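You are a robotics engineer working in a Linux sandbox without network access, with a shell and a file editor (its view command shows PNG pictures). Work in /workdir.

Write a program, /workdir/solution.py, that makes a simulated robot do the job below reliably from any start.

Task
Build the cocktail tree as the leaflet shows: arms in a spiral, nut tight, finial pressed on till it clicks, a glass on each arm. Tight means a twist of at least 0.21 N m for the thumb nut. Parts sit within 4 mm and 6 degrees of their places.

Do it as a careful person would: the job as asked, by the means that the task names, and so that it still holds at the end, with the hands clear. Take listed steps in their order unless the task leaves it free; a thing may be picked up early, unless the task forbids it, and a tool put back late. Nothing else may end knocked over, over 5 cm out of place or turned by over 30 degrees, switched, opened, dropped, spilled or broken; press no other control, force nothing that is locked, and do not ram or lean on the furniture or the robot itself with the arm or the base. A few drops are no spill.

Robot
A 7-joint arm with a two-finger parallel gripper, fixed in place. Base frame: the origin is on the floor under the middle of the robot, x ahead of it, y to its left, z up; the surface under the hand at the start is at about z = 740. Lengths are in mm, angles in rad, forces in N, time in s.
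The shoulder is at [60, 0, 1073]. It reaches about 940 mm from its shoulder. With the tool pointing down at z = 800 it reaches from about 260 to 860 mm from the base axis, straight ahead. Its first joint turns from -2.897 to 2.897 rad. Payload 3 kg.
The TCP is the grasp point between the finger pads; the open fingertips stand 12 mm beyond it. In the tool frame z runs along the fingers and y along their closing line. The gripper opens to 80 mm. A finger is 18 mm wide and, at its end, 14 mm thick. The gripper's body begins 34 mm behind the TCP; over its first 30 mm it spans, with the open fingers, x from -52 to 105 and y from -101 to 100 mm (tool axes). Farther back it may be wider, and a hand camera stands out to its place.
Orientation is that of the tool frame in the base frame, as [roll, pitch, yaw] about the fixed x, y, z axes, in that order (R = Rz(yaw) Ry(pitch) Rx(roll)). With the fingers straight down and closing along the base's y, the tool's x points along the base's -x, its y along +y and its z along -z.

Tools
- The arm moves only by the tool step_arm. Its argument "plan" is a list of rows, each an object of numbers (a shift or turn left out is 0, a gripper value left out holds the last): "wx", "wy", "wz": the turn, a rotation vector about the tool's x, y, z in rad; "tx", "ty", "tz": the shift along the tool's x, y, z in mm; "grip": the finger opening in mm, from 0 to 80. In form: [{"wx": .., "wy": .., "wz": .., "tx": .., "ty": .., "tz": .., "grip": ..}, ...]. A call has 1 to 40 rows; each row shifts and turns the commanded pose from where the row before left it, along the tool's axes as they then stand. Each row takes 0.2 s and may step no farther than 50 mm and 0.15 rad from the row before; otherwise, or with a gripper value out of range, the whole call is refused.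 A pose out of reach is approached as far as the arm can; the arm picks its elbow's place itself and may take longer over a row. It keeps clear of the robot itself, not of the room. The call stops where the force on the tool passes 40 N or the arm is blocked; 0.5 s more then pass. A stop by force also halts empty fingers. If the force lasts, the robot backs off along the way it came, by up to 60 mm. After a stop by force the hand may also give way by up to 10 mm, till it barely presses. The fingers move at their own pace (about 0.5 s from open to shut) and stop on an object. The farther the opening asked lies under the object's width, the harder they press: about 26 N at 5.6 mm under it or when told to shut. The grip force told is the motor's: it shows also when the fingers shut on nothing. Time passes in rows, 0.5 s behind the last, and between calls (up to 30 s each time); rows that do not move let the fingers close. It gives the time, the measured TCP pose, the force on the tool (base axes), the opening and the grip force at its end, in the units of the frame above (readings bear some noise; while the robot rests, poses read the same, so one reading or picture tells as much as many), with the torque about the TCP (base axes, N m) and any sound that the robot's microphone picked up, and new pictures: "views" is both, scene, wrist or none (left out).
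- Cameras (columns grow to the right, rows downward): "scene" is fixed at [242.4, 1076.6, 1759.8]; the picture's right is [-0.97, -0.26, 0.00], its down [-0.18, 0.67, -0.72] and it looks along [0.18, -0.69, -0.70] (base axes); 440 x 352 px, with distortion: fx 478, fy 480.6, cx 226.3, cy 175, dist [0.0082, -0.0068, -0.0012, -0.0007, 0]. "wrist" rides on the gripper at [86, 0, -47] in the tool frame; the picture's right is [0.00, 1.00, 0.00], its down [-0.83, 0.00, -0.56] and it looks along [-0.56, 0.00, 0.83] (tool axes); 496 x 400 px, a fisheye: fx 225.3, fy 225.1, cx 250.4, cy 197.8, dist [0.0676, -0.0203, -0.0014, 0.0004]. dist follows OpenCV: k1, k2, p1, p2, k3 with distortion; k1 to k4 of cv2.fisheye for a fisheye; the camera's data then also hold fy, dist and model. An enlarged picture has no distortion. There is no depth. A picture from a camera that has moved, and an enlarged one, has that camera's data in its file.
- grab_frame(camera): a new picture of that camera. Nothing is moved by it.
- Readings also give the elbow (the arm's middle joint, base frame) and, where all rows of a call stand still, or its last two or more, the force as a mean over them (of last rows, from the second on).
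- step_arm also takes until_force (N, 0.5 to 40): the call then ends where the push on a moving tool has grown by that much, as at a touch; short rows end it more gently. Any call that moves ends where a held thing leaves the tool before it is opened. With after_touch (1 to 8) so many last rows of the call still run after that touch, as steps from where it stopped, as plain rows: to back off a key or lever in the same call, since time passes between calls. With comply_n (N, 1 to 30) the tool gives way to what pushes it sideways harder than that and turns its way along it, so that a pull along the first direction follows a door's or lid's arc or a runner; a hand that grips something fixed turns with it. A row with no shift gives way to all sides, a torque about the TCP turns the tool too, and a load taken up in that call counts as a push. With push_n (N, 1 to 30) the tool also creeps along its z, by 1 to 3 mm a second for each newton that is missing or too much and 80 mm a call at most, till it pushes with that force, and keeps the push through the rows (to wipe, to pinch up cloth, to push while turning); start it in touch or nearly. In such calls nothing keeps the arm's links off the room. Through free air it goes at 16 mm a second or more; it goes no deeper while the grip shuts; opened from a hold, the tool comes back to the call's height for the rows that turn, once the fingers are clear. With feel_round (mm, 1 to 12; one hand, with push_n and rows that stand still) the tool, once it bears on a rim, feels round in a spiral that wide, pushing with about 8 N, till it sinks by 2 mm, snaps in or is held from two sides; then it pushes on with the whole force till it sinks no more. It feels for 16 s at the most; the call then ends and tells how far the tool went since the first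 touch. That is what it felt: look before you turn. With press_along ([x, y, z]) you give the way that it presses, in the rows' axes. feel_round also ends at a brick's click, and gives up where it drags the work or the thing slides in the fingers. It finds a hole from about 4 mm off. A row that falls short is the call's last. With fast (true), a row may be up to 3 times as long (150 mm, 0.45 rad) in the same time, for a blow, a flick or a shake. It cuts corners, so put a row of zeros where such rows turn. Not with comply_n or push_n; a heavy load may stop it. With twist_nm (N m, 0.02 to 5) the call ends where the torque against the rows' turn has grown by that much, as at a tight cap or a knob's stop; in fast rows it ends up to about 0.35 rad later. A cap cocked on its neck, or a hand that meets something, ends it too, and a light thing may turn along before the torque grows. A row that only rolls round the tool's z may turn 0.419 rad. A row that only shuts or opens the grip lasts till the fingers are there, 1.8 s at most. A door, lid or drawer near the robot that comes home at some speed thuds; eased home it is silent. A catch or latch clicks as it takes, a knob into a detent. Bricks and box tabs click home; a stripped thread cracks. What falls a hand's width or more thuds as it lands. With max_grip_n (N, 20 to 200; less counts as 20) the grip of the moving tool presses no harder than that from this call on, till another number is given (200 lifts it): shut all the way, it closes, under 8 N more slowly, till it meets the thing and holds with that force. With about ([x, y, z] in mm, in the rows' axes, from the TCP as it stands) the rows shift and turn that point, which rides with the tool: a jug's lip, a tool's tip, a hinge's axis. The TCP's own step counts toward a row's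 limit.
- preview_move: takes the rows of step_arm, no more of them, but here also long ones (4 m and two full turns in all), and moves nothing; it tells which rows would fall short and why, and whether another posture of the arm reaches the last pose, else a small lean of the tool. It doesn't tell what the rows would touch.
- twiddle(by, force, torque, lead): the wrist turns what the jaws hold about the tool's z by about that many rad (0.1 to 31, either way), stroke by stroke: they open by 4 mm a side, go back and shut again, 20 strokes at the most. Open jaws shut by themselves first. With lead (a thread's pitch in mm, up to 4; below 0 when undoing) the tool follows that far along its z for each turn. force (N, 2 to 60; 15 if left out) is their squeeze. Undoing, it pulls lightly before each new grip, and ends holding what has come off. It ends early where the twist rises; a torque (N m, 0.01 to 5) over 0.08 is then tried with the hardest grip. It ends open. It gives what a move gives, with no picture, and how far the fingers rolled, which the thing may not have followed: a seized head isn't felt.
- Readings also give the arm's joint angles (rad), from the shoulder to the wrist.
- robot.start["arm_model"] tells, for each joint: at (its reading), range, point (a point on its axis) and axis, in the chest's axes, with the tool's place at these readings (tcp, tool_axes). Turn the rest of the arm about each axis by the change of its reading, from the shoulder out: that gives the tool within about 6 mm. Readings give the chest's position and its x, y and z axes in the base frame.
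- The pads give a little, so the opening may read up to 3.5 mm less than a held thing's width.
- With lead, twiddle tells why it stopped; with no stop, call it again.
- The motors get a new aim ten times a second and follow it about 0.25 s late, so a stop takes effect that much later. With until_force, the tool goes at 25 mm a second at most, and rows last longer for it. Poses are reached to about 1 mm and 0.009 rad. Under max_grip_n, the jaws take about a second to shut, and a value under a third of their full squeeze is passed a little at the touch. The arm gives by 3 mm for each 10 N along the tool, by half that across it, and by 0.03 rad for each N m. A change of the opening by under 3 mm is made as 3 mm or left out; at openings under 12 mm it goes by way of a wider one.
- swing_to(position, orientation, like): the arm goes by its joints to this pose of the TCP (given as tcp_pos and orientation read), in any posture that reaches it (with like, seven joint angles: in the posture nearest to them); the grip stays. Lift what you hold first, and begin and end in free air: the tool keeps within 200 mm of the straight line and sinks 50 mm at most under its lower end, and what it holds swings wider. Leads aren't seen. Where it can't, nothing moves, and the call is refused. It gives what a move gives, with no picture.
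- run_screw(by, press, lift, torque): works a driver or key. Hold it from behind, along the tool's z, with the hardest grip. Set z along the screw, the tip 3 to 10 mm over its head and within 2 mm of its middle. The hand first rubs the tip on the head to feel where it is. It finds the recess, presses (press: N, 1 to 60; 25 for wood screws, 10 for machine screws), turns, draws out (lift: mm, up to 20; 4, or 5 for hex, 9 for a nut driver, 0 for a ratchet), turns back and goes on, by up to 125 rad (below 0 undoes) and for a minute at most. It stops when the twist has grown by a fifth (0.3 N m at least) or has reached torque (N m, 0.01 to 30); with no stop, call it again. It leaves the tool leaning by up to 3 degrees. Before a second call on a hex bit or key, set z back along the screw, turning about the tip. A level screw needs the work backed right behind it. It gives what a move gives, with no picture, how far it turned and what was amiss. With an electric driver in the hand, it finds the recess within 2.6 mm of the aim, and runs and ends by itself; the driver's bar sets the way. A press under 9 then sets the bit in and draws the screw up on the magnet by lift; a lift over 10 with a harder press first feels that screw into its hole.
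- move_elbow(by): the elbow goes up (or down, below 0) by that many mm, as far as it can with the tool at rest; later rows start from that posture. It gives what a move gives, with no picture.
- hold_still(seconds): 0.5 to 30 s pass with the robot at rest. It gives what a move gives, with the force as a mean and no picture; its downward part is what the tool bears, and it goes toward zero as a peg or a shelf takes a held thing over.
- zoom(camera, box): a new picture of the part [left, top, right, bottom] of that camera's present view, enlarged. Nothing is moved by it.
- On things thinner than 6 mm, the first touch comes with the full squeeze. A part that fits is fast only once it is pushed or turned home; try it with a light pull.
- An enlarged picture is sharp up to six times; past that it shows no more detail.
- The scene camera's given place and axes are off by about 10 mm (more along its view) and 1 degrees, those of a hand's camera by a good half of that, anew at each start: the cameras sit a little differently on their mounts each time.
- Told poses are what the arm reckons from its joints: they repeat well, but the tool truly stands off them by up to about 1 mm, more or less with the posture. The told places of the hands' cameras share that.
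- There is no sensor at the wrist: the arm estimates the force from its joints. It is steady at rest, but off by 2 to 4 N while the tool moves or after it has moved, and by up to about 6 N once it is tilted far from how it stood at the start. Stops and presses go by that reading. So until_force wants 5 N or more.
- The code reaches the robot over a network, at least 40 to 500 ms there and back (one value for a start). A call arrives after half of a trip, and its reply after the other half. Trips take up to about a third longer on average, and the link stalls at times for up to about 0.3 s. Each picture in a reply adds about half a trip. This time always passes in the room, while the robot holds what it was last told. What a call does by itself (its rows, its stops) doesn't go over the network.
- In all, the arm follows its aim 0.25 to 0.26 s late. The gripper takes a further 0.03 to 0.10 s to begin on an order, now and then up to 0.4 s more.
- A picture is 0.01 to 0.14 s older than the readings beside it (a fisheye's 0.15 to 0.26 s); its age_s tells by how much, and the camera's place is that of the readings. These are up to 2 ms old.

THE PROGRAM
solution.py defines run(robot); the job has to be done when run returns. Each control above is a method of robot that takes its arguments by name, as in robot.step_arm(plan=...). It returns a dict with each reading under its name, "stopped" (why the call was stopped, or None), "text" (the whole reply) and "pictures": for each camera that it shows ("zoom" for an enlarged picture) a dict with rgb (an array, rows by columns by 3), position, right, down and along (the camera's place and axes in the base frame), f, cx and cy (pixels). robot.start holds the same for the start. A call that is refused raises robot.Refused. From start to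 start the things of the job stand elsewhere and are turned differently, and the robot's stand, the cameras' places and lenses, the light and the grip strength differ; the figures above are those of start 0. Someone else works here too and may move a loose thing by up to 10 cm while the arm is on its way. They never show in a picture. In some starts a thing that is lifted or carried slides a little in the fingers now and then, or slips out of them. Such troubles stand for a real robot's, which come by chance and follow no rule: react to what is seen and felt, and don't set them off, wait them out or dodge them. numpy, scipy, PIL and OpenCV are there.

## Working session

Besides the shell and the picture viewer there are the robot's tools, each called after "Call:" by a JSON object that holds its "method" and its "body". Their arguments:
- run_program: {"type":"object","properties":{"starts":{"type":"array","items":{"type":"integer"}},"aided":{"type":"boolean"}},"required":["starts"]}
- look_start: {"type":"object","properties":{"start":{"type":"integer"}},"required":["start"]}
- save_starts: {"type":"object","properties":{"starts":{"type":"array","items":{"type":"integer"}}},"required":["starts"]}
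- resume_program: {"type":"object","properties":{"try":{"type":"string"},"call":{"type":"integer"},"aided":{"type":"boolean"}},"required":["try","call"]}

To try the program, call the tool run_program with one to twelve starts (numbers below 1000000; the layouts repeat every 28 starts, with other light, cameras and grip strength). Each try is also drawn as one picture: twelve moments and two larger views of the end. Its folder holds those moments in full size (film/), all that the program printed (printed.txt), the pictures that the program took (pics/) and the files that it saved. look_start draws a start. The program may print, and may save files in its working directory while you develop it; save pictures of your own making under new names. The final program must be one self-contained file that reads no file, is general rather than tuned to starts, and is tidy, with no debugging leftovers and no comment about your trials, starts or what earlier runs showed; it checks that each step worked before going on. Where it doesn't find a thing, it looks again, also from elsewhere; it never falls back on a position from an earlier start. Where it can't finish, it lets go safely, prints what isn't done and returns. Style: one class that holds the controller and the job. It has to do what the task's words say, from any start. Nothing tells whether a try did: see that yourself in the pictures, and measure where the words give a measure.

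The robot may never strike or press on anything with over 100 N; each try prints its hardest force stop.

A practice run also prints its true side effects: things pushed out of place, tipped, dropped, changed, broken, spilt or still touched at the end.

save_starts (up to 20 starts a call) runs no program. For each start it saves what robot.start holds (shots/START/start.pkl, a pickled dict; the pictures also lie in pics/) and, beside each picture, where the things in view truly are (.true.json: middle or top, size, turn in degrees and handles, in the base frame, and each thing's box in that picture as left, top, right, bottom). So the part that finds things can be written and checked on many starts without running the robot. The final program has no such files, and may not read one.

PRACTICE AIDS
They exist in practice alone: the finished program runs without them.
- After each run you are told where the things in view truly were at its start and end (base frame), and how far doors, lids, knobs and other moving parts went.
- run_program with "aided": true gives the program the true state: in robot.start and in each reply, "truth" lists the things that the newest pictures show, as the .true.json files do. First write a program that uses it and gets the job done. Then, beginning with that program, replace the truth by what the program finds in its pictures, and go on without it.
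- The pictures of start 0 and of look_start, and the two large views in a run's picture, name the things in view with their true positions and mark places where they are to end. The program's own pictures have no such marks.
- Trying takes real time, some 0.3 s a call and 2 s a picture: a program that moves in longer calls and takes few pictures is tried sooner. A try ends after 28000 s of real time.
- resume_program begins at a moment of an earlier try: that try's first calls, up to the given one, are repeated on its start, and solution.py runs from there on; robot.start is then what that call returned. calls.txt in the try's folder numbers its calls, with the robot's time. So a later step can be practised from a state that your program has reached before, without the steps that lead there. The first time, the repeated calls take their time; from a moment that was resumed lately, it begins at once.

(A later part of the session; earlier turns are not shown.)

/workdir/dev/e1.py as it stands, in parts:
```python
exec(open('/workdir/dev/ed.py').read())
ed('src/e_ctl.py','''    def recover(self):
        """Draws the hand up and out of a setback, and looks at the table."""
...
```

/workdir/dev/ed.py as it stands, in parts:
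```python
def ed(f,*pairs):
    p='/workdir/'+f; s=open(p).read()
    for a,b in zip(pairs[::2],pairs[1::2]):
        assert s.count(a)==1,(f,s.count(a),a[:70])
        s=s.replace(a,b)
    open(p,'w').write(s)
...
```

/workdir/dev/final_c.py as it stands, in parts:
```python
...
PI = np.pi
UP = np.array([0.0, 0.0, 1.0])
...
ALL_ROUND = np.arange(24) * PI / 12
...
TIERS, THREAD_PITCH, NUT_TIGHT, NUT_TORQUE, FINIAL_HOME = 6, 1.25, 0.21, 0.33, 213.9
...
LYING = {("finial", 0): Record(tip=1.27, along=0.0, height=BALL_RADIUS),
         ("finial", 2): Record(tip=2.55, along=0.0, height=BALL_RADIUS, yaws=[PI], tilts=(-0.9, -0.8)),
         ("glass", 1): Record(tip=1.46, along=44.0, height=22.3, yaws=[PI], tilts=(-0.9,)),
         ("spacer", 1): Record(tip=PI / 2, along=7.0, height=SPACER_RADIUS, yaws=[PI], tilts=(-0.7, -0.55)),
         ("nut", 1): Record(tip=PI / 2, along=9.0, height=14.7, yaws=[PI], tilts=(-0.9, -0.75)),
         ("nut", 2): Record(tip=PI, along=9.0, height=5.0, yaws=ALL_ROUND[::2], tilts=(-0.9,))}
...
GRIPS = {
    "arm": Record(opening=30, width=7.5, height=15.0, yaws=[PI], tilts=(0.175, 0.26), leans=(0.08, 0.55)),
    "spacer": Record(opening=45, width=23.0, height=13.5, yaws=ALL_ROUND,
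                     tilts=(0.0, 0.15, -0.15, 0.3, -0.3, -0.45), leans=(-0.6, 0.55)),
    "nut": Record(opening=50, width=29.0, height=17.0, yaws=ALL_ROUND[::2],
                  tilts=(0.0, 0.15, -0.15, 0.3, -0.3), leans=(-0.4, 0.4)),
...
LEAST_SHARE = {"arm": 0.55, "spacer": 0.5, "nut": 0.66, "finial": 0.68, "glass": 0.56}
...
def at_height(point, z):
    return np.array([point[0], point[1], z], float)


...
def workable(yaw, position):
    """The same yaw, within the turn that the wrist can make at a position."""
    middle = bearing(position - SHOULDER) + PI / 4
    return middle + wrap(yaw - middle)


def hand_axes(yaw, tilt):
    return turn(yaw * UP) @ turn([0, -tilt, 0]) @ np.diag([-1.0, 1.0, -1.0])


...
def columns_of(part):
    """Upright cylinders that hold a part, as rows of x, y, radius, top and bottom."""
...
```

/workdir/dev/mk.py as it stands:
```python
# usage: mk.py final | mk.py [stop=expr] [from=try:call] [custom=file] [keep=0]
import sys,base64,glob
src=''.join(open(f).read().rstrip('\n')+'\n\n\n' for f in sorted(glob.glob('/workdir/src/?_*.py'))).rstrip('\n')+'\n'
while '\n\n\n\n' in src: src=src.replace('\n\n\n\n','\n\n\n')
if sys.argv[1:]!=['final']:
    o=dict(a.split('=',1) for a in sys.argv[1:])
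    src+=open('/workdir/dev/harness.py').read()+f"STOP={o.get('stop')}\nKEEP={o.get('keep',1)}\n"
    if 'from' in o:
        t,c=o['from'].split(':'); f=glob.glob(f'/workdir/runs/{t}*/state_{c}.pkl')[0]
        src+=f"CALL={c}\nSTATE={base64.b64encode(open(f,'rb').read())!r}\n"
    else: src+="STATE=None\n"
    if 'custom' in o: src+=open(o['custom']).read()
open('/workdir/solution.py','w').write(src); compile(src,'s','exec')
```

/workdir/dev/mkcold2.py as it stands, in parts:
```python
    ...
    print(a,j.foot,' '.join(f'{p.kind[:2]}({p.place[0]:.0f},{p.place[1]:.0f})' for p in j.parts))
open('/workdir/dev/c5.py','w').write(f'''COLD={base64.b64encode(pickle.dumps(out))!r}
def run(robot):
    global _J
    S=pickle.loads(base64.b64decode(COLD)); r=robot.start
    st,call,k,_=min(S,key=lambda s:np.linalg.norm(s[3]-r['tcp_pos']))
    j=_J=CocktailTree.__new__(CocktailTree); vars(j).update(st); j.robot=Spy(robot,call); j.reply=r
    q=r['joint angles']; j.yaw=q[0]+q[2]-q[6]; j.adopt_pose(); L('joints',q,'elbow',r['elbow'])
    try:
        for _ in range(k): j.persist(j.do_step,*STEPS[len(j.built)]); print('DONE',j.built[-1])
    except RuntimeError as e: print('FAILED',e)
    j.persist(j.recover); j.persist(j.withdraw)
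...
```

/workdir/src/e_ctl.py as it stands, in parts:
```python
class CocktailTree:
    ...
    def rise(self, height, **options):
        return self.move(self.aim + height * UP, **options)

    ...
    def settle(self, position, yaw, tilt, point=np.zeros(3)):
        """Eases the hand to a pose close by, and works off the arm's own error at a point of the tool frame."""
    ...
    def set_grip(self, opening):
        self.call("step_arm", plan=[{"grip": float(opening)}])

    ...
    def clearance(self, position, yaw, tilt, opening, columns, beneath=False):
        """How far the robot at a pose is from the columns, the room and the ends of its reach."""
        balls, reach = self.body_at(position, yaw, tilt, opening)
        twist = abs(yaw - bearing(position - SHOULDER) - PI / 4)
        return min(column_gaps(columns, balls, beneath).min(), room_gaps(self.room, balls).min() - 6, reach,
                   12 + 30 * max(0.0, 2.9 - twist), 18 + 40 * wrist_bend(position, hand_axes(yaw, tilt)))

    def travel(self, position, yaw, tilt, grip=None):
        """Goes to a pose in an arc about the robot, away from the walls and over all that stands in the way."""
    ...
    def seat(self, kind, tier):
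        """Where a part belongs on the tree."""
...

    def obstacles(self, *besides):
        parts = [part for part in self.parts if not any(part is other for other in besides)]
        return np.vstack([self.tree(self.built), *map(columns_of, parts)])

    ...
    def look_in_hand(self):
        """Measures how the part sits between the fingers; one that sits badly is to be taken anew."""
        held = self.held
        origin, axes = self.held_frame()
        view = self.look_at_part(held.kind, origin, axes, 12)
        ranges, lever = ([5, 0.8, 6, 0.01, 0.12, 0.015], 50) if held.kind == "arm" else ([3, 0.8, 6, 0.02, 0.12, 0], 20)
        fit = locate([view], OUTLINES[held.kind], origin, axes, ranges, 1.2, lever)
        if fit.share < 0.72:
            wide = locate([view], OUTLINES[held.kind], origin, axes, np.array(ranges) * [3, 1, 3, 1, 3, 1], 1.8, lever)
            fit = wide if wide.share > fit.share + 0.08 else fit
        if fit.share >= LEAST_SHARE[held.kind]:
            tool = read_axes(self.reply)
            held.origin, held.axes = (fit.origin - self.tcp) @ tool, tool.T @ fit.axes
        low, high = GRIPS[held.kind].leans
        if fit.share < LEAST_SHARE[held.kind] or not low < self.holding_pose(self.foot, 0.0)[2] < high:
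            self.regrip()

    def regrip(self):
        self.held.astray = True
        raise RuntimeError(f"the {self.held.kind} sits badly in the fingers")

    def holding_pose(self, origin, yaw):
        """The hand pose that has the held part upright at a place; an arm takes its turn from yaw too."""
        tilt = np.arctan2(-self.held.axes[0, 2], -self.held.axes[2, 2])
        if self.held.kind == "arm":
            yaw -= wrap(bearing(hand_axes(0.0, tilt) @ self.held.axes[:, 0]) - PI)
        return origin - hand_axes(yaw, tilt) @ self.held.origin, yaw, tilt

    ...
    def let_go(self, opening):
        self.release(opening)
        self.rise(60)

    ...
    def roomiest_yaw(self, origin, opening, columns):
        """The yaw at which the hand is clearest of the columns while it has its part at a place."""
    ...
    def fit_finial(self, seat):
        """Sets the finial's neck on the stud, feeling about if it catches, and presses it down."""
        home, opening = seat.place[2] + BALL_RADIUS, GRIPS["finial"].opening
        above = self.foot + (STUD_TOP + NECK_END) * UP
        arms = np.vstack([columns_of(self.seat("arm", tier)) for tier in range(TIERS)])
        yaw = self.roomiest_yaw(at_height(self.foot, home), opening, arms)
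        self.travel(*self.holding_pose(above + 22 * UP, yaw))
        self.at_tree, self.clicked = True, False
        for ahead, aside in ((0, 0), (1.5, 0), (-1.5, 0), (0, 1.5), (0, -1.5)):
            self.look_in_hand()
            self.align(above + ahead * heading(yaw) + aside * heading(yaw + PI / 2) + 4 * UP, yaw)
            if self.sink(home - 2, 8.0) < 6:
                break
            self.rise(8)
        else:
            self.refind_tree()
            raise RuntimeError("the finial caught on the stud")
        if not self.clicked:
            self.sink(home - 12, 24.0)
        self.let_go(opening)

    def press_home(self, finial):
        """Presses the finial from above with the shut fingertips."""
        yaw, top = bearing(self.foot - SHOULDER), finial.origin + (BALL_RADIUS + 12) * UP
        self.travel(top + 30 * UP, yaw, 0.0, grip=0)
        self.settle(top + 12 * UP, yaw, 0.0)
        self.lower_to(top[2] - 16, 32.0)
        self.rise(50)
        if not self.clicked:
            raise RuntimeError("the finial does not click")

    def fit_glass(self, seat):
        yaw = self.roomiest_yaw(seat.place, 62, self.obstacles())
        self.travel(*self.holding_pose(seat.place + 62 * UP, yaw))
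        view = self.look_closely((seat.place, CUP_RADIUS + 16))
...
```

View /workdir/v/m.png

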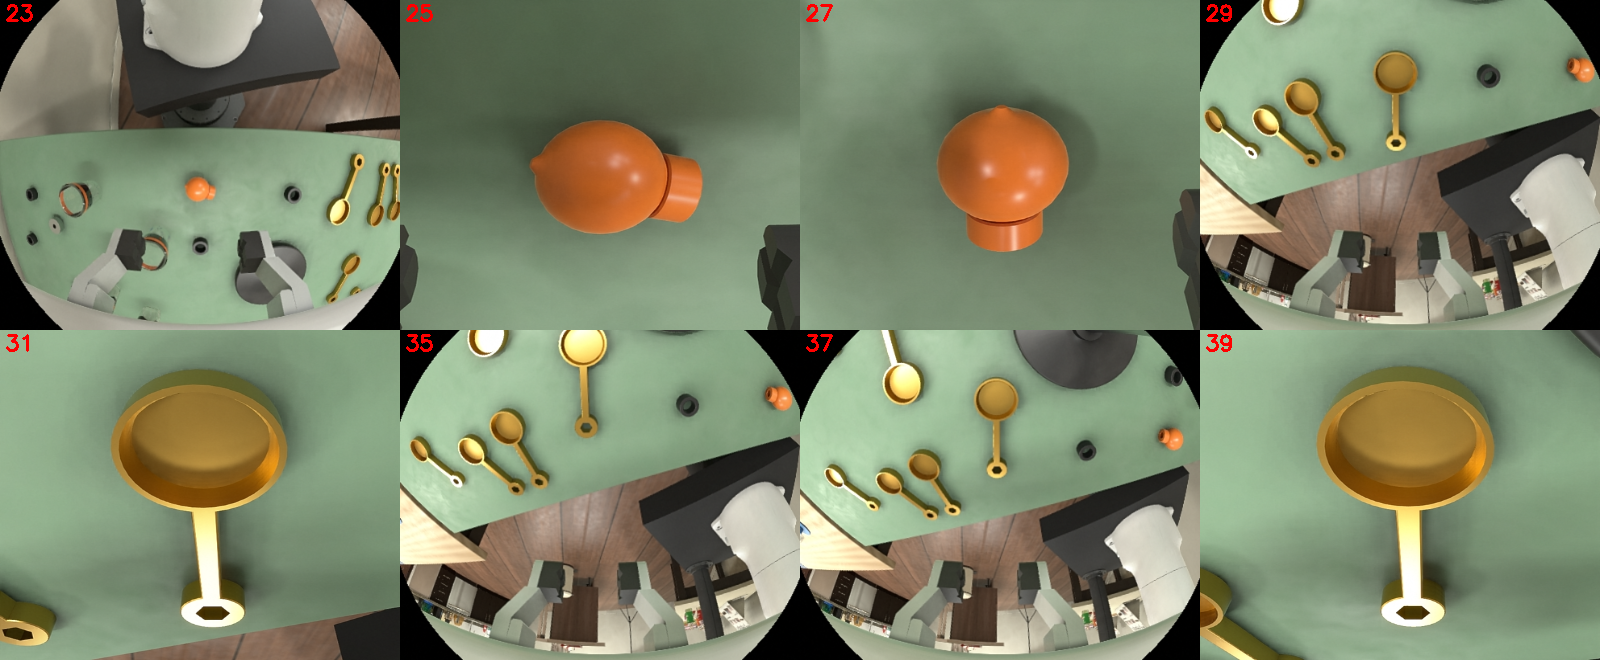

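```bash
cd /workdir; cp -r src dev/src_050; python3 - <<'E'
exec(open('dev/ed.py').read())
ed('src/e_ctl.py',
'''        ranges, lever = ([5, 0.8, 6, 0.01, 0.12, 0.015], 50) if held.kind == "arm" else ([3, 0.8, 6, 0.02, 0.12, 0], 20)
''','''        roll = 0.13 if held.kind == "finial" else 0.02
        ranges, lever = ([5, 0.8, 6, 0.01, 0.12, 0.015], 50) if held.kind == "arm" else ([3, 0.8, 6, roll, 0.12, 0], 20)
''',
'''        if fit.share < LEAST_SHARE[held.kind] or not low < self.holding_pose(self.foot, 0.0)[2] < high:
            self.regrip()
''','''        cocked = held.kind == "finial" and abs(held.axes[1, 2]) > 0.05
        if cocked or fit.share < LEAST_SHARE[held.kind] or not low < self.holding_pose(self.foot, 0.0)[2] < high:
            self.regrip()
''',
'''        if not self.clicked:
            raise RuntimeError("the finial does not click")
''','''        if not self.clicked:
            self.draw_off(finial)
            raise RuntimeError("the finial does not click")

    def draw_off(self, finial):
        """Takes the finial off the stud, to be set on afresh, if a light pull frees it."""
        grip, tilt = GRIPS["finial"], LYING["finial", 0].tip + GRIPS["finial"].tilts[0]
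        yaw = max(workable(ALL_ROUND, self.foot), key=lambda yaw: min(
            self.clearance(finial.origin, yaw, tilt, grip.opening, self.tree_arms()), 22) - abs(yaw - self.yaw))
        self.travel(finial.origin + 60 * UP, yaw, tilt, grip=grip.opening)
        self.settle(finial.origin, yaw, tilt)
        self.set_grip(0)
        if not self.rise(20, step=2.0, until_force=8):
            return self.let_go(grip.opening)
        self.held = Record(kind="finial", angle=PI, width=grip.width, tipped=0, astray=False, origin=np.zeros(3),
                           axes=hand_axes(PI, tilt).T, grasp=Record(opening=grip.opening, spare=False))
''',
'''        arms = np.vstack([columns_of(self.seat("arm", tier)) for tier in range(TIERS)])
        yaw = self.roomiest_yaw(at_height(self.foot, home), opening, arms)
''','''        yaw = self.roomiest_yaw(at_height(self.foot, home), opening, self.tree_arms())
''',
'''    def obstacles(self, *besides):
''','''    def tree_arms(self):
        return np.vstack([columns_of(self.seat("arm", tier)) for tier in range(TIERS)])

    def obstacles(self, *besides):
''')
E
cat dev/harness.py | head -120
```

```text
# ===== dev harness
import pickle, base64, os, time, sys
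np.set_printoptions(suppress=True,precision=2,linewidth=200)
os.makedirs('fits',exist_ok=True)
_log=open('log.txt','w',buffering=1)
def L(*a): print(*a,file=_log)
_STD=('time_s','tcp_pos','orientation','ft_force','moment','finger_gap','grip_force','joint angles','elbow','chest','joints allow','mean force')
class Spy:
    def __init__(s,r,n=0): s._r=r; s.n=n; s.start=r.start; s.Refused=r.Refused
    def __getattr__(s,k):
        f=getattr(s._r,k)
        def g(**kw):
            try: r=f(**kw)
            except s.Refused as e:
                L('REFUSED',k,e); raise
            s.n+=1
            if k not in('zoom','grab_frame','preview_move'):
                fr=sys._getframe(1); names=[]
                while fr and len(names)<9:
                    names.append(fr.f_code.co_name); fr=fr.f_back
                names=[n for n in names if n not in('call','follow','move','persist','build','run','do_step','w','<module>','custom')][:3]
                ex=[l for l in r['text'].split('\n') if l and not l.startswith(_STD+('stops so far','stopped'))]
                L(f"{s.n} t{r['time_s']:.0f} {'<'.join(names)} p{r['tcp_pos']} F{r['ft_force']} Mz{r['moment'][2]} g{r['finger_gap']} e{(r['elbow']-SHOULDER)@heading(bearing(r['tcp_pos']-SHOULDER)+PI/2):.0f} q{np.round(r['joint angles'][2::2],1)}",r['stopped'] or '',ex or '')
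            return r
        return g
def _draw(view,items,text='',size=420):
    im=view.rgb.astype(np.uint8); P=[]
    for outline,o,A in items:
        e=seen_edges(view,outline,o,A); P.append(project(view,o+e[:,:3]@A.T))
    P=np.vstack(P); k=size/max(im.shape[:2])
    im=cv2.resize(im,None,fx=k,fy=k,interpolation=cv2.INTER_AREA)
    for p in ((P+.5)*k-.5).clip(-1e3,1e3): cv2.circle(im,(int(p[0]*16),int(p[1]*16)),12,(0,255,255),-1,cv2.LINE_AA,4)
    cv2.putText(im,text,(3,28),0,.45,(255,255,0),1); return im[:,:,::-1]
_locate=locate; _J=None; _best={}
def locate(views,outline,origin,axes,ranges,*a,**k):
    r=_locate(views,outline,origin,axes,ranges,*a,**k)
    name=getattr(outline,'__name__','x').replace('_outline',''); key=(_J.robot.n,name)
    if r.share>=_best.get(key,-1):
        _best[key]=r.share
        d=(r.origin-origin)@axes; w=Rotation.from_matrix(axes.T@r.axes).as_rotvec()
        L(f'   fit {_J.robot.n} {name} {sys._getframe(1).f_code.co_name} share {r.share:.2f} at {r.origin} d{d} w{np.round(w*57.3,1)}')
        cv2.imwrite(f'fits/{_J.robot.n:03d}_{name}.jpg',_draw(views[0],[(outline,r.origin,r.axes)],f'{r.share:.2f} {np.round(d,1)}'))
        if KEEP:
            v=dict(vars(views[0])); v['rgb']=cv2.imencode('.png',v['rgb'].astype(np.uint8))[1]; v.pop('tone')
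            pickle.dump((v,origin,axes,ranges,a,k),open(f'fits/{_J.robot.n:03d}_{name}.pkl','wb'))
    return r
def _state(j): return {k:v for k,v in vars(j).items() if k not in('robot',)}
_persist=CocktailTree.persist
def _p(self,action,*a):
    L('==',self.robot.n,action.__name__,a,time.strftime('%M:%S'))
    pickle.dump(_state(self),open(f'state_{self.robot.n}.pkl','wb'))
    if STOP and (action.__name__,*a)==STOP: raise SystemExit
    r=_persist(self,action,*a)
    if action.__name__=='survey':
        L('mount',self.mount*[1,1,1,57,57,57],'foot',self.foot,'first',np.degrees(self.first_angle),'room',self.room.low,self.room.high,np.degrees(bearing(self.room.axes[:,0])),self.room.walls,self.room.leaflet)
        L(' '.join(f'{p.kind[:2]}({p.place[0]:.0f},{p.place[1]:.0f}){p.score:.2f}' for p in self.parts))
    return r
CocktailTree.persist=_p
_tw=CocktailTree.twist_stood
def _tw2(self):
    r=_tw(self); L('TWIST %.2f'%r); return r
CocktailTree.twist_stood=_tw2
_print=print
def print(*a,**k):
    if 'file' not in k: _print('>>',_J.robot.n,*a,file=_log); _print(_J.robot.n,*a)
    else: _print(*a,**k)
def run(robot):
    global _J
    try:
        if STATE is None:
            _J=CocktailTree(Spy(robot)); _J.build()
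        else:
            _J=CocktailTree.__new__(CocktailTree); vars(_J).update(pickle.loads(base64.b64decode(STATE))); _J.robot=Spy(robot,CALL); _J.fell_short=False
            for p in _J.parts+_J.doubted: vars(p).setdefault('tipped',False)
            custom(_J)
    except SystemExit: pass
def custom(j):
    for step in STEPS:
        if step not in j.built: j.persist(j.do_step,*step)
```

```bash
cd /workdir; python3 dev/mkcold2.py 050_start2831:403:12:150 && python3 - <<'E'
s=open('/workdir/dev/c5.py').read()
s=s.replace("    try:\n        for _ in range(k)","""    if r['finger_gap']<5: j.at_tree=True
    else:
        j.robot.n=385; j.parts=[p for p in j.parts if p.kind!='finial']
        j.held=Record(kind='finial',angle=PI,width=31.,tipped=0,astray=False,origin=np.zeros(3),axes=hand_axes(PI,0.82).T,grasp=Record(opening=54,spare=False))
    try:
        for _ in range(k)""")
open('/workdir/dev/c5.py','w').write(s)
E
python3 dev/mk.py custom=dev/c5.py
```

```text
050_start2831:403:12:150 [ 542.16 -277.64  740.  ] gl(311,-409) gl(341,-306) gl(357,-634) gl(239,-378) gl(195,-620) gl(349,-517)
```

Call:
{"method": "resume_program", "body": {"try": "050_start2831", "call": 403}}

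```text
start 2831: the program ran to its end; ended at 894 s after 38 calls; force stops 0; side effects: none; picture: runs/051_start2831/film.png
truly, at the start (base frame, mm): tree arm middle [854.0, 47.0, 746.0], turned -10.0 degrees; banded shooter glass middle [342.0, -307.0, 768.0], turned 28.0 degrees; tree spacer middle [255.0, -265.0, 747.0], turned 170.0 degrees; tree arm middle [761.0, -133.0, 746.0], turned 74.0 degrees; banded shooter glass middle [348.0, -518.0, 768.0], turned 70.0 degrees; tree spacer middle [84.0, -371.0, 747.0], turned -133.0 degrees; tree arm middle [666.0, -72.0, 746.0], turned 94.0 degrees; banded shooter glass middle [356.0, -636.0, 768.0], turned 65.0 degrees; tree spacer middle [286.0, -188.0, 747.0], turned -76.0 degrees; tree arm middle [884.0, -169.0, 746.0], turned -20.0 degrees; banded shooter glass middle [194.0, -622.0, 768.0], turned 56.0 degrees; tree spacer middle [448.0, -109.0, 747.0], turned -20.0 degrees; tree arm middle [549.0, -102.0, 746.0], turned 71.0 degrees; banded shooter glass middle [311.0, -409.0, 768.0], turned 93.0 degrees; tree spacer middle [38.0, -338.0, 747.0], turned 170.0 degrees; tree arm middle [817.0, -296.0, 746.0], turned 23.0 degrees
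truly, at the end (base frame, mm): tree arm middle [542.0, -226.0, 906.0], turned 90.0 degrees; banded shooter glass middle [342.0, -307.0, 768.0], turned 28.0 degrees; tree spacer middle [542.0, -276.0, 841.0], turned -164.0 degrees; tree arm middle [542.0, -327.0, 828.0], turned -90.0 degrees; banded shooter glass middle [348.0, -518.0, 768.0], turned 70.0 degrees; tree spacer middle [542.0, -277.0, 867.0], turned 85.0 degrees; tree arm middle [498.0, -302.0, 802.0], turned -150.0 degrees; banded shooter glass middle [356.0, -636.0, 768.0], turned 65.0 degrees; tree spacer middle [542.0, -277.0, 815.0], turned -91.0 degrees; tree arm middle [586.0, -252.0, 880.0], turned 29.0 degrees; banded shooter glass middle [194.0, -622.0, 768.0], turned 56.0 degrees; tree spacer middle [543.0, -277.0, 789.0], turned 75.0 degrees; tree arm middle [498.0, -252.0, 776.0], turned 150.0 degrees; banded shooter glass middle [311.0, -409.0, 768.0], turned 93.0 degrees; tree spacer middle [542.0, -277.0, 893.0], turned -87.0 degrees; tree arm middle [586.0, -302.0, 854.0], turned -30.0 degrees
414 Setback: the finial does not click.
417 Setback: the finial sits badly in the fingers.
438 DONE ('finial', 5)
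```

```bash
cd /workdir; cut -c1-210 runs/051_start2831/log.txt | sed 's/the force on the tool changed by as much as was asked.*pose//' ; grep -c snap runs/051_start2831/log.txt
```

```text
joints [-0.6, 0.072, 0.075, 2.084, -0.007, 0.986, -0.003] elbow [149.9, -54.0, 1382.2]
== 403 do_step ('finial', 5) 23:42
   fit 404 finial find_on_tree share 0.80 at [ 542.75 -281.08  954.43] d[-3.45 -0.58  0.53] w[ 0. -0. -0.]
405 t838 travel<press_home<_p p[543.2, -281.2, 1011.8] F[2.2, 0.8, -0.1] Mz0.04 g0.0 e-2 q[ 0.1 -0.  -0. ]  
406 t839 settle<press_home<_p p[543.0, -281.1, 993.9] F[1.5, 0.5, 0.9] Mz0.08 g0.0 e-2 q[ 0.1 -0.   0. ]  
407 t842 lower_to<press_home<_p p[544.0, -280.8, 982.8] F[-1.1, 2.6, 5.0] Mz0.05 g0.0 e-3 q[ 0.1 -0.   0. ] stopped in row 6:  now lies o
408 t843 rise<press_home<_p p[542.9, -281.6, 1031.7] F[2.3, 0.9, -1.0] Mz-0.1 g0.0 e-1 q[ 0.1 -0.  -0. ]  
409 t846 travel<draw_off<press_home p[542.0, -282.3, 1013.3] F[2.8, -0.1, 0.3] Mz0.07 g54.3 e-5 q[-0.   1.  -1.7]  
410 t849 settle<draw_off<press_home p[541.8, -281.1, 953.4] F[2.5, -0.2, -0.1] Mz0.05 g54.3 e-5 q[-0.   1.2 -1.9]  
411 t850 settle<draw_off<press_home p[542.6, -281.7, 954.5] F[2.5, 0.4, -0.5] Mz-0.02 g54.3 e-5 q[-0.   1.2 -1.9]  
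412 t851 settle<draw_off<press_home p[543.1, -280.7, 954.4] F[3.3, -0.2, -0.9] Mz0.04 g54.3 e-5 q[-0.   1.2 -1.9]  
413 t852 set_grip<draw_off<press_home p[542.8, -280.7, 956.7] F[2.2, 0.8, 3.2] Mz-0.04 g29.7 e-5 q[-0.   1.2 -1.9]  
414 t855 rise<draw_off<press_home p[542.3, -280.8, 974.0] F[3.0, 1.2, -1.9] Mz-0.23 g29.7 e-5 q[-0.   1.2 -1.8]  
>> 414 Setback: the finial does not click.
415 t856 rise<recover<_p p[541.9, -281.7, 995.0] F[1.5, -0.8, -1.0] Mz-0.1 g29.7 e-5 q[-0.   1.1 -1.7]  
416 t857 travel<fit_finial<_p p[542.2, -277.9, 984.8] F[2.3, -0.1, -1.4] Mz0.17 g29.7 e-4 q[-0.   1.1 -1.8]  
   fit 417 finial look_in_hand share 0.91 at [ 540.69 -277.82  983.99] d[ 1.44 -0.46 -0.82] w[-10.7   3.6  -0. ]
>> 417 Setback: the finial sits badly in the fingers.
418 t858 rise<recover<_p p[541.7, -278.0, 995.7] F[3.0, 0.6, -0.3] Mz0.03 g29.7 e-4 q[-0.   1.1 -1.7]  
419 t862 travel<put_down<recover p[635.7, -56.1, 800.4] F[1.4, 0.9, 0.1] Mz0.03 g29.7 e40 q[-0.  -0.5 -0.5]  
420 t865 lower_to<put_down<recover p[635.9, -56.2, 755.5] F[2.7, 1.6, -0.5] Mz-0.08 g29.7 e38 q[ 0.  -0.5 -0.5]  
421 t866 set_grip<release<put_down p[636.4, -56.2, 756.0] F[2.4, 1.9, 0.1] Mz-0.07 g53.8 e38 q[ 0.  -0.5 -0.5]  
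422 t867 rise<put_down<recover p[635.9, -55.9, 825.7] F[2.7, 0.8, -1.2] Mz-0.09 g53.8 e36 q[ 0.  -0.5 -0.6]  
423 t869 travel<reach_for<take p[634.8, -56.0, 914.8] F[1.3, 1.5, -0.1] Mz-0.02 g53.8 e28 q[ 0.  -0.5 -0.6]  
425 t871 travel<reach_for<take p[634.9, -56.4, 820.5] F[2.0, 1.4, -0.4] Mz-0.06 g53.8 e31 q[ 0.  -0.5 -0.6]  
   fit 426 ball locate_part share 0.82 at [636.01 -57.28 756.1 ] d[ 1.54 -1.47  0.2 ] w[-0. -0. -0.]
   fit 426 finial locate_on_side share 0.93 at [635.93 -57.33 756.11] d[ 0.23 -0.02 -0.03] w[-4.4  0.7 -0. ]
427 t873 close_in<grab<take p[636.5, -57.6, 801.6] F[1.8, 2.3, 1.2] Mz0.02 g53.8 e29 q[ 0.  -0.4 -0.5]  
428 t876 close_in<grab<take p[637.1, -57.9, 760.0] F[1.4, 0.4, 0.0] Mz-0.03 g53.8 e31 q[ 0.  -0.4 -0.4]  
429 t876 close_in<grab<take p[635.7, -57.4, 756.1] F[2.1, 0.4, 0.4] Mz0.05 g53.8 e31 q[ 0.  -0.4 -0.4]  
430 t878 set_grip<pinch<grab p[635.3, -57.5, 755.8] F[2.1, 2.1, -0.4] Mz0.04 g30.5 e31 q[ 0.  -0.4 -0.4]  
431 t881 travel<fit_finial<_p p[542.3, -277.5, 983.8] F[3.2, 0.6, -1.3] Mz0.05 g30.5 e-21 q[ 0.   0.9 -2. ]  
   fit 432 finial look_in_hand share 0.89 at [ 542.14 -278.17  983.83] d[ 0.67  0.36 -0.56] w[-0.   0.1 -0. ]
433 t883 settle<align<fit_finial p[542.4, -276.8, 966.3] F[1.9, -0.7, -1.0] Mz0.04 g30.5 e-21 q[ 0.   0.9 -2.1]  
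434 t885 lower_to<sink<fit_finial p[542.1, -277.3, 955.2] F[2.7, -1.4, 0.7] Mz0.14 g30.5 e-22 q[ 0.   0.9 -2.1] stopped in row 3:  now li
435 t886 lower_to<sink<fit_finial p[541.5, -278.1, 953.4] F[-2.0, -0.4, 1.5] Mz0.14 g30.5 e-22 q[ 0.   0.9 -2.1] stopped in row 3:  now l
436 t888 set_grip<release<let_go p[541.5, -278.0, 953.4] F[2.6, -0.7, 0.0] Mz0.14 g54.3 e-22 q[ 0.   0.9 -2.1]  
437 t889 rise<let_go<fit_finial p[542.4, -277.1, 1013.5] F[0.6, 0.5, -0.3] Mz-0.16 g54.3 e-18 q[ 0.   0.8 -2. ]  
   fit 438 finial find_on_tree share 0.94 at [ 541.49 -277.61  953.31] d[ 0.02  0.67 -0.59] w[-0.  0.  0.]
>> 438 DONE ('finial', 5)
== 438 recover () 24:41
439 t890 rise<recover<_p p[542.3, -277.0, 1013.7] F[1.3, 0.1, -0.3] Mz-0.13 g54.3 e-19 q[ 0.   0.8 -2. ]  
== 440 withdraw () 24:42
441 t894 travel<withdraw<_p p[389.1, -190.4, 1059.4] F[2.5, 0.4, 1.0] Mz0.02 g80.1 e68 q[ 0.4  0.2 -0.2]  
1
```

View /workdir/runs/051_start2831/film.png

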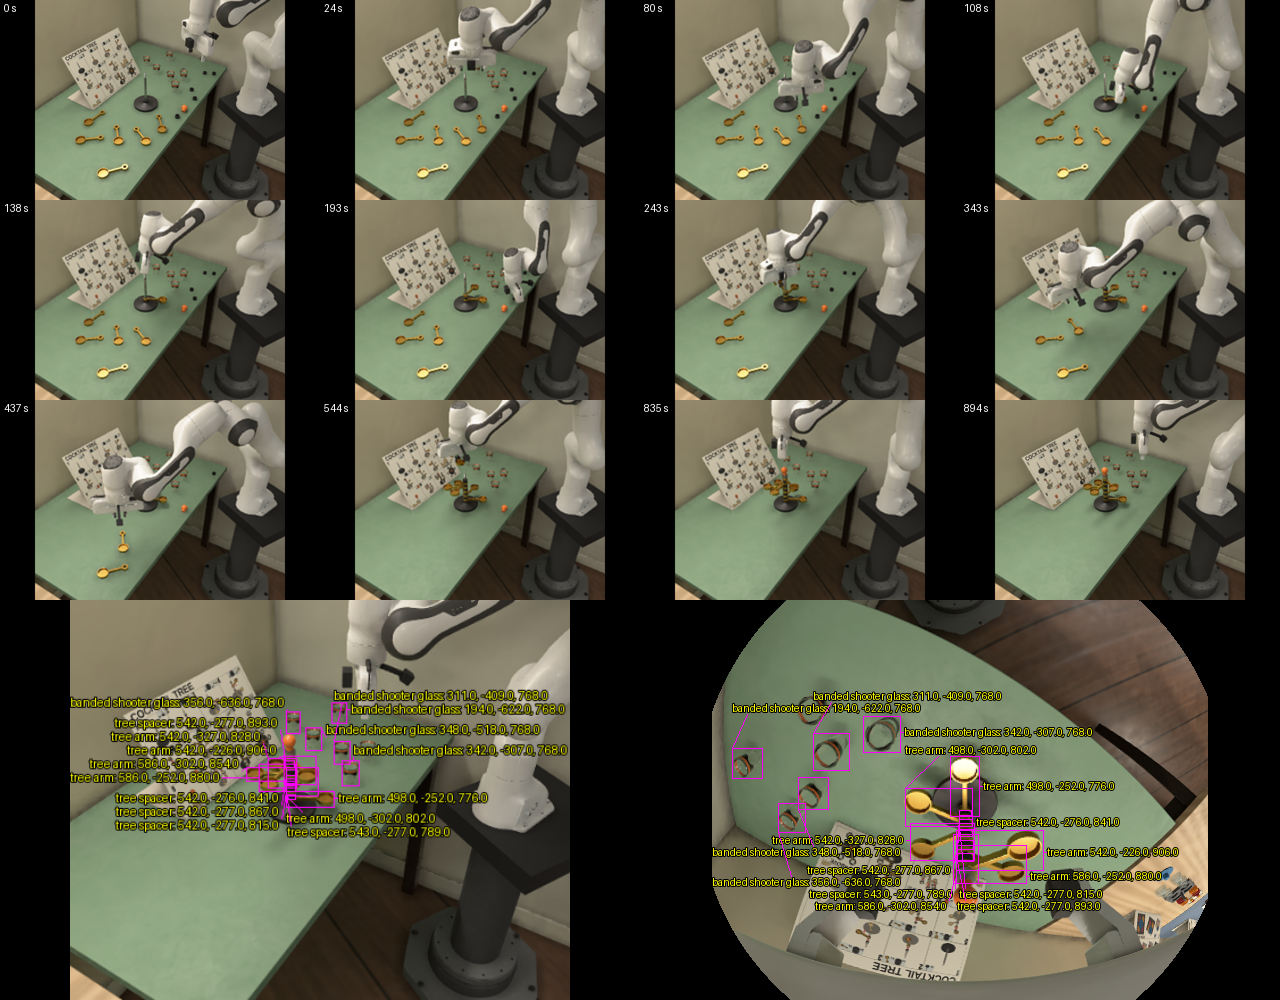

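```bash
cd /workdir; python3 - <<'E'
exec(open('dev/ed.py').read())
ed('src/e_ctl.py',
'''        roll = 0.13 if held.kind == "finial" else 0.02
        ranges, lever = ([5, 0.8, 6, 0.01, 0.12, 0.015], 50) if held.kind == "arm" else ([3, 0.8, 6, roll, 0.12, 0], 20)
''','''        ranges, lever = PLAY_IN_HAND.get(held.kind, PLAY_IN_HAND["spacer"])
''' if False else '''        ranges, lever = {"arm": ([5, 0.8, 6, 0.01, 0.12, 0.015], 50),
                         "finial": ([3, 0.8, 6, 0.13, 0.12, 0], 20)}.get(held.kind, ([3, 0.8, 6, 0.02, 0.12, 0], 20))
''',
'''        yaw = max(workable(ALL_ROUND, self.foot), key=lambda yaw: min(
            self.clearance(finial.origin, yaw, tilt, grip.opening, self.tree_arms()), 22) - abs(yaw - self.yaw))
''','''        yaw = max(workable(ALL_ROUND, self.foot),
                  key=lambda yaw: min(self.clearance(finial.origin, yaw, tilt, grip.opening, self.tree_arms()), 22)
                  - abs(yaw - self.yaw))
''',
'''        if not self.rise(20, step=2.0, until_force=8):
            return self.let_go(grip.opening)
        self.held = Record(kind="finial", angle=PI, width=grip.width, tipped=0, astray=False, origin=np.zeros(3),
                           axes=hand_axes(PI, tilt).T, grasp=Record(opening=grip.opening, spare=False))
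''','''        if self.rise(20, step=2.0, until_force=8):
            self.held = Record(kind="finial", angle=PI, width=grip.width, tipped=0, astray=False, origin=np.zeros(3),
                               axes=hand_axes(PI, tilt).T, grasp=Record(opening=grip.opening, spare=False))
        else:
            self.let_go(grip.opening)
''')
E
python3 dev/mk.py final && python3 dev/lint.py; diff solution.py dev/final_c.py; cp solution.py dev/final_d.py
```

```text
unused top ['run']
unused methods ['__init__', 'fit_arm', 'fit_spacer', 'fit_nut', 'fit_finial', 'fit_glass']
unused attrs set()
unused fields []
unused local fit_spacer {'_seat'}
undefined self set()
1819 lines
1155,1157d1154
<     def tree_arms(self):
<         return np.vstack([columns_of(self.seat("arm", tier)) for tier in range(TIERS)])
< 
1526,1527c1523
<         ranges, lever = {"arm": ([5, 0.8, 6, 0.01, 0.12, 0.015], 50),
<                          "finial": ([3, 0.8, 6, 0.13, 0.12, 0], 20)}.get(held.kind, ([3, 0.8, 6, 0.02, 0.12, 0], 20))
---
>         ranges, lever = ([5, 0.8, 6, 0.01, 0.12, 0.015], 50) if held.kind == "arm" else ([3, 0.8, 6, 0.02, 0.12, 0], 20)
1536,1537c1532
<         cocked = held.kind == "finial" and abs(held.axes[1, 2]) > 0.05
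<         if cocked or fit.share < LEAST_SHARE[held.kind] or not low < self.holding_pose(self.foot, 0.0)[2] < high:
---
>         if fit.share < LEAST_SHARE[held.kind] or not low < self.holding_pose(self.foot, 0.0)[2] < high:
1660c1655,1656
<         yaw = self.roomiest_yaw(at_height(self.foot, home), opening, self.tree_arms())
---
>         arms = np.vstack([columns_of(self.seat("arm", tier)) for tier in range(TIERS)])
>         yaw = self.roomiest_yaw(at_height(self.foot, home), opening, arms)
1684d1679
<             self.draw_off(finial)
1686,1700d1680
< 
<     def draw_off(self, finial):
<         """Takes the finial off the stud, to be set on afresh, if a light pull frees it."""
<         grip, tilt = GRIPS["finial"], LYING["finial", 0].tip + GRIPS["finial"].tilts[0]
<         yaw = max(workable(ALL_ROUND, self.foot),
<                   key=lambda yaw: min(self.clearance(finial.origin, yaw, tilt, grip.opening, self.tree_arms()), 22)
<                   - abs(yaw - self.yaw))
<         self.travel(finial.origin + 60 * UP, yaw, tilt, grip=grip.opening)
<         self.settle(finial.origin, yaw, tilt)
<         self.set_grip(0)
<         if self.rise(20, step=2.0, until_force=8):
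<             self.held = Record(kind="finial", angle=PI, width=grip.width, tipped=0, astray=False, origin=np.zeros(3),
<                                axes=hand_axes(PI, tilt).T, grasp=Record(opening=grip.opening, spare=False))
<         else:
<             self.let_go(grip.opening)
```

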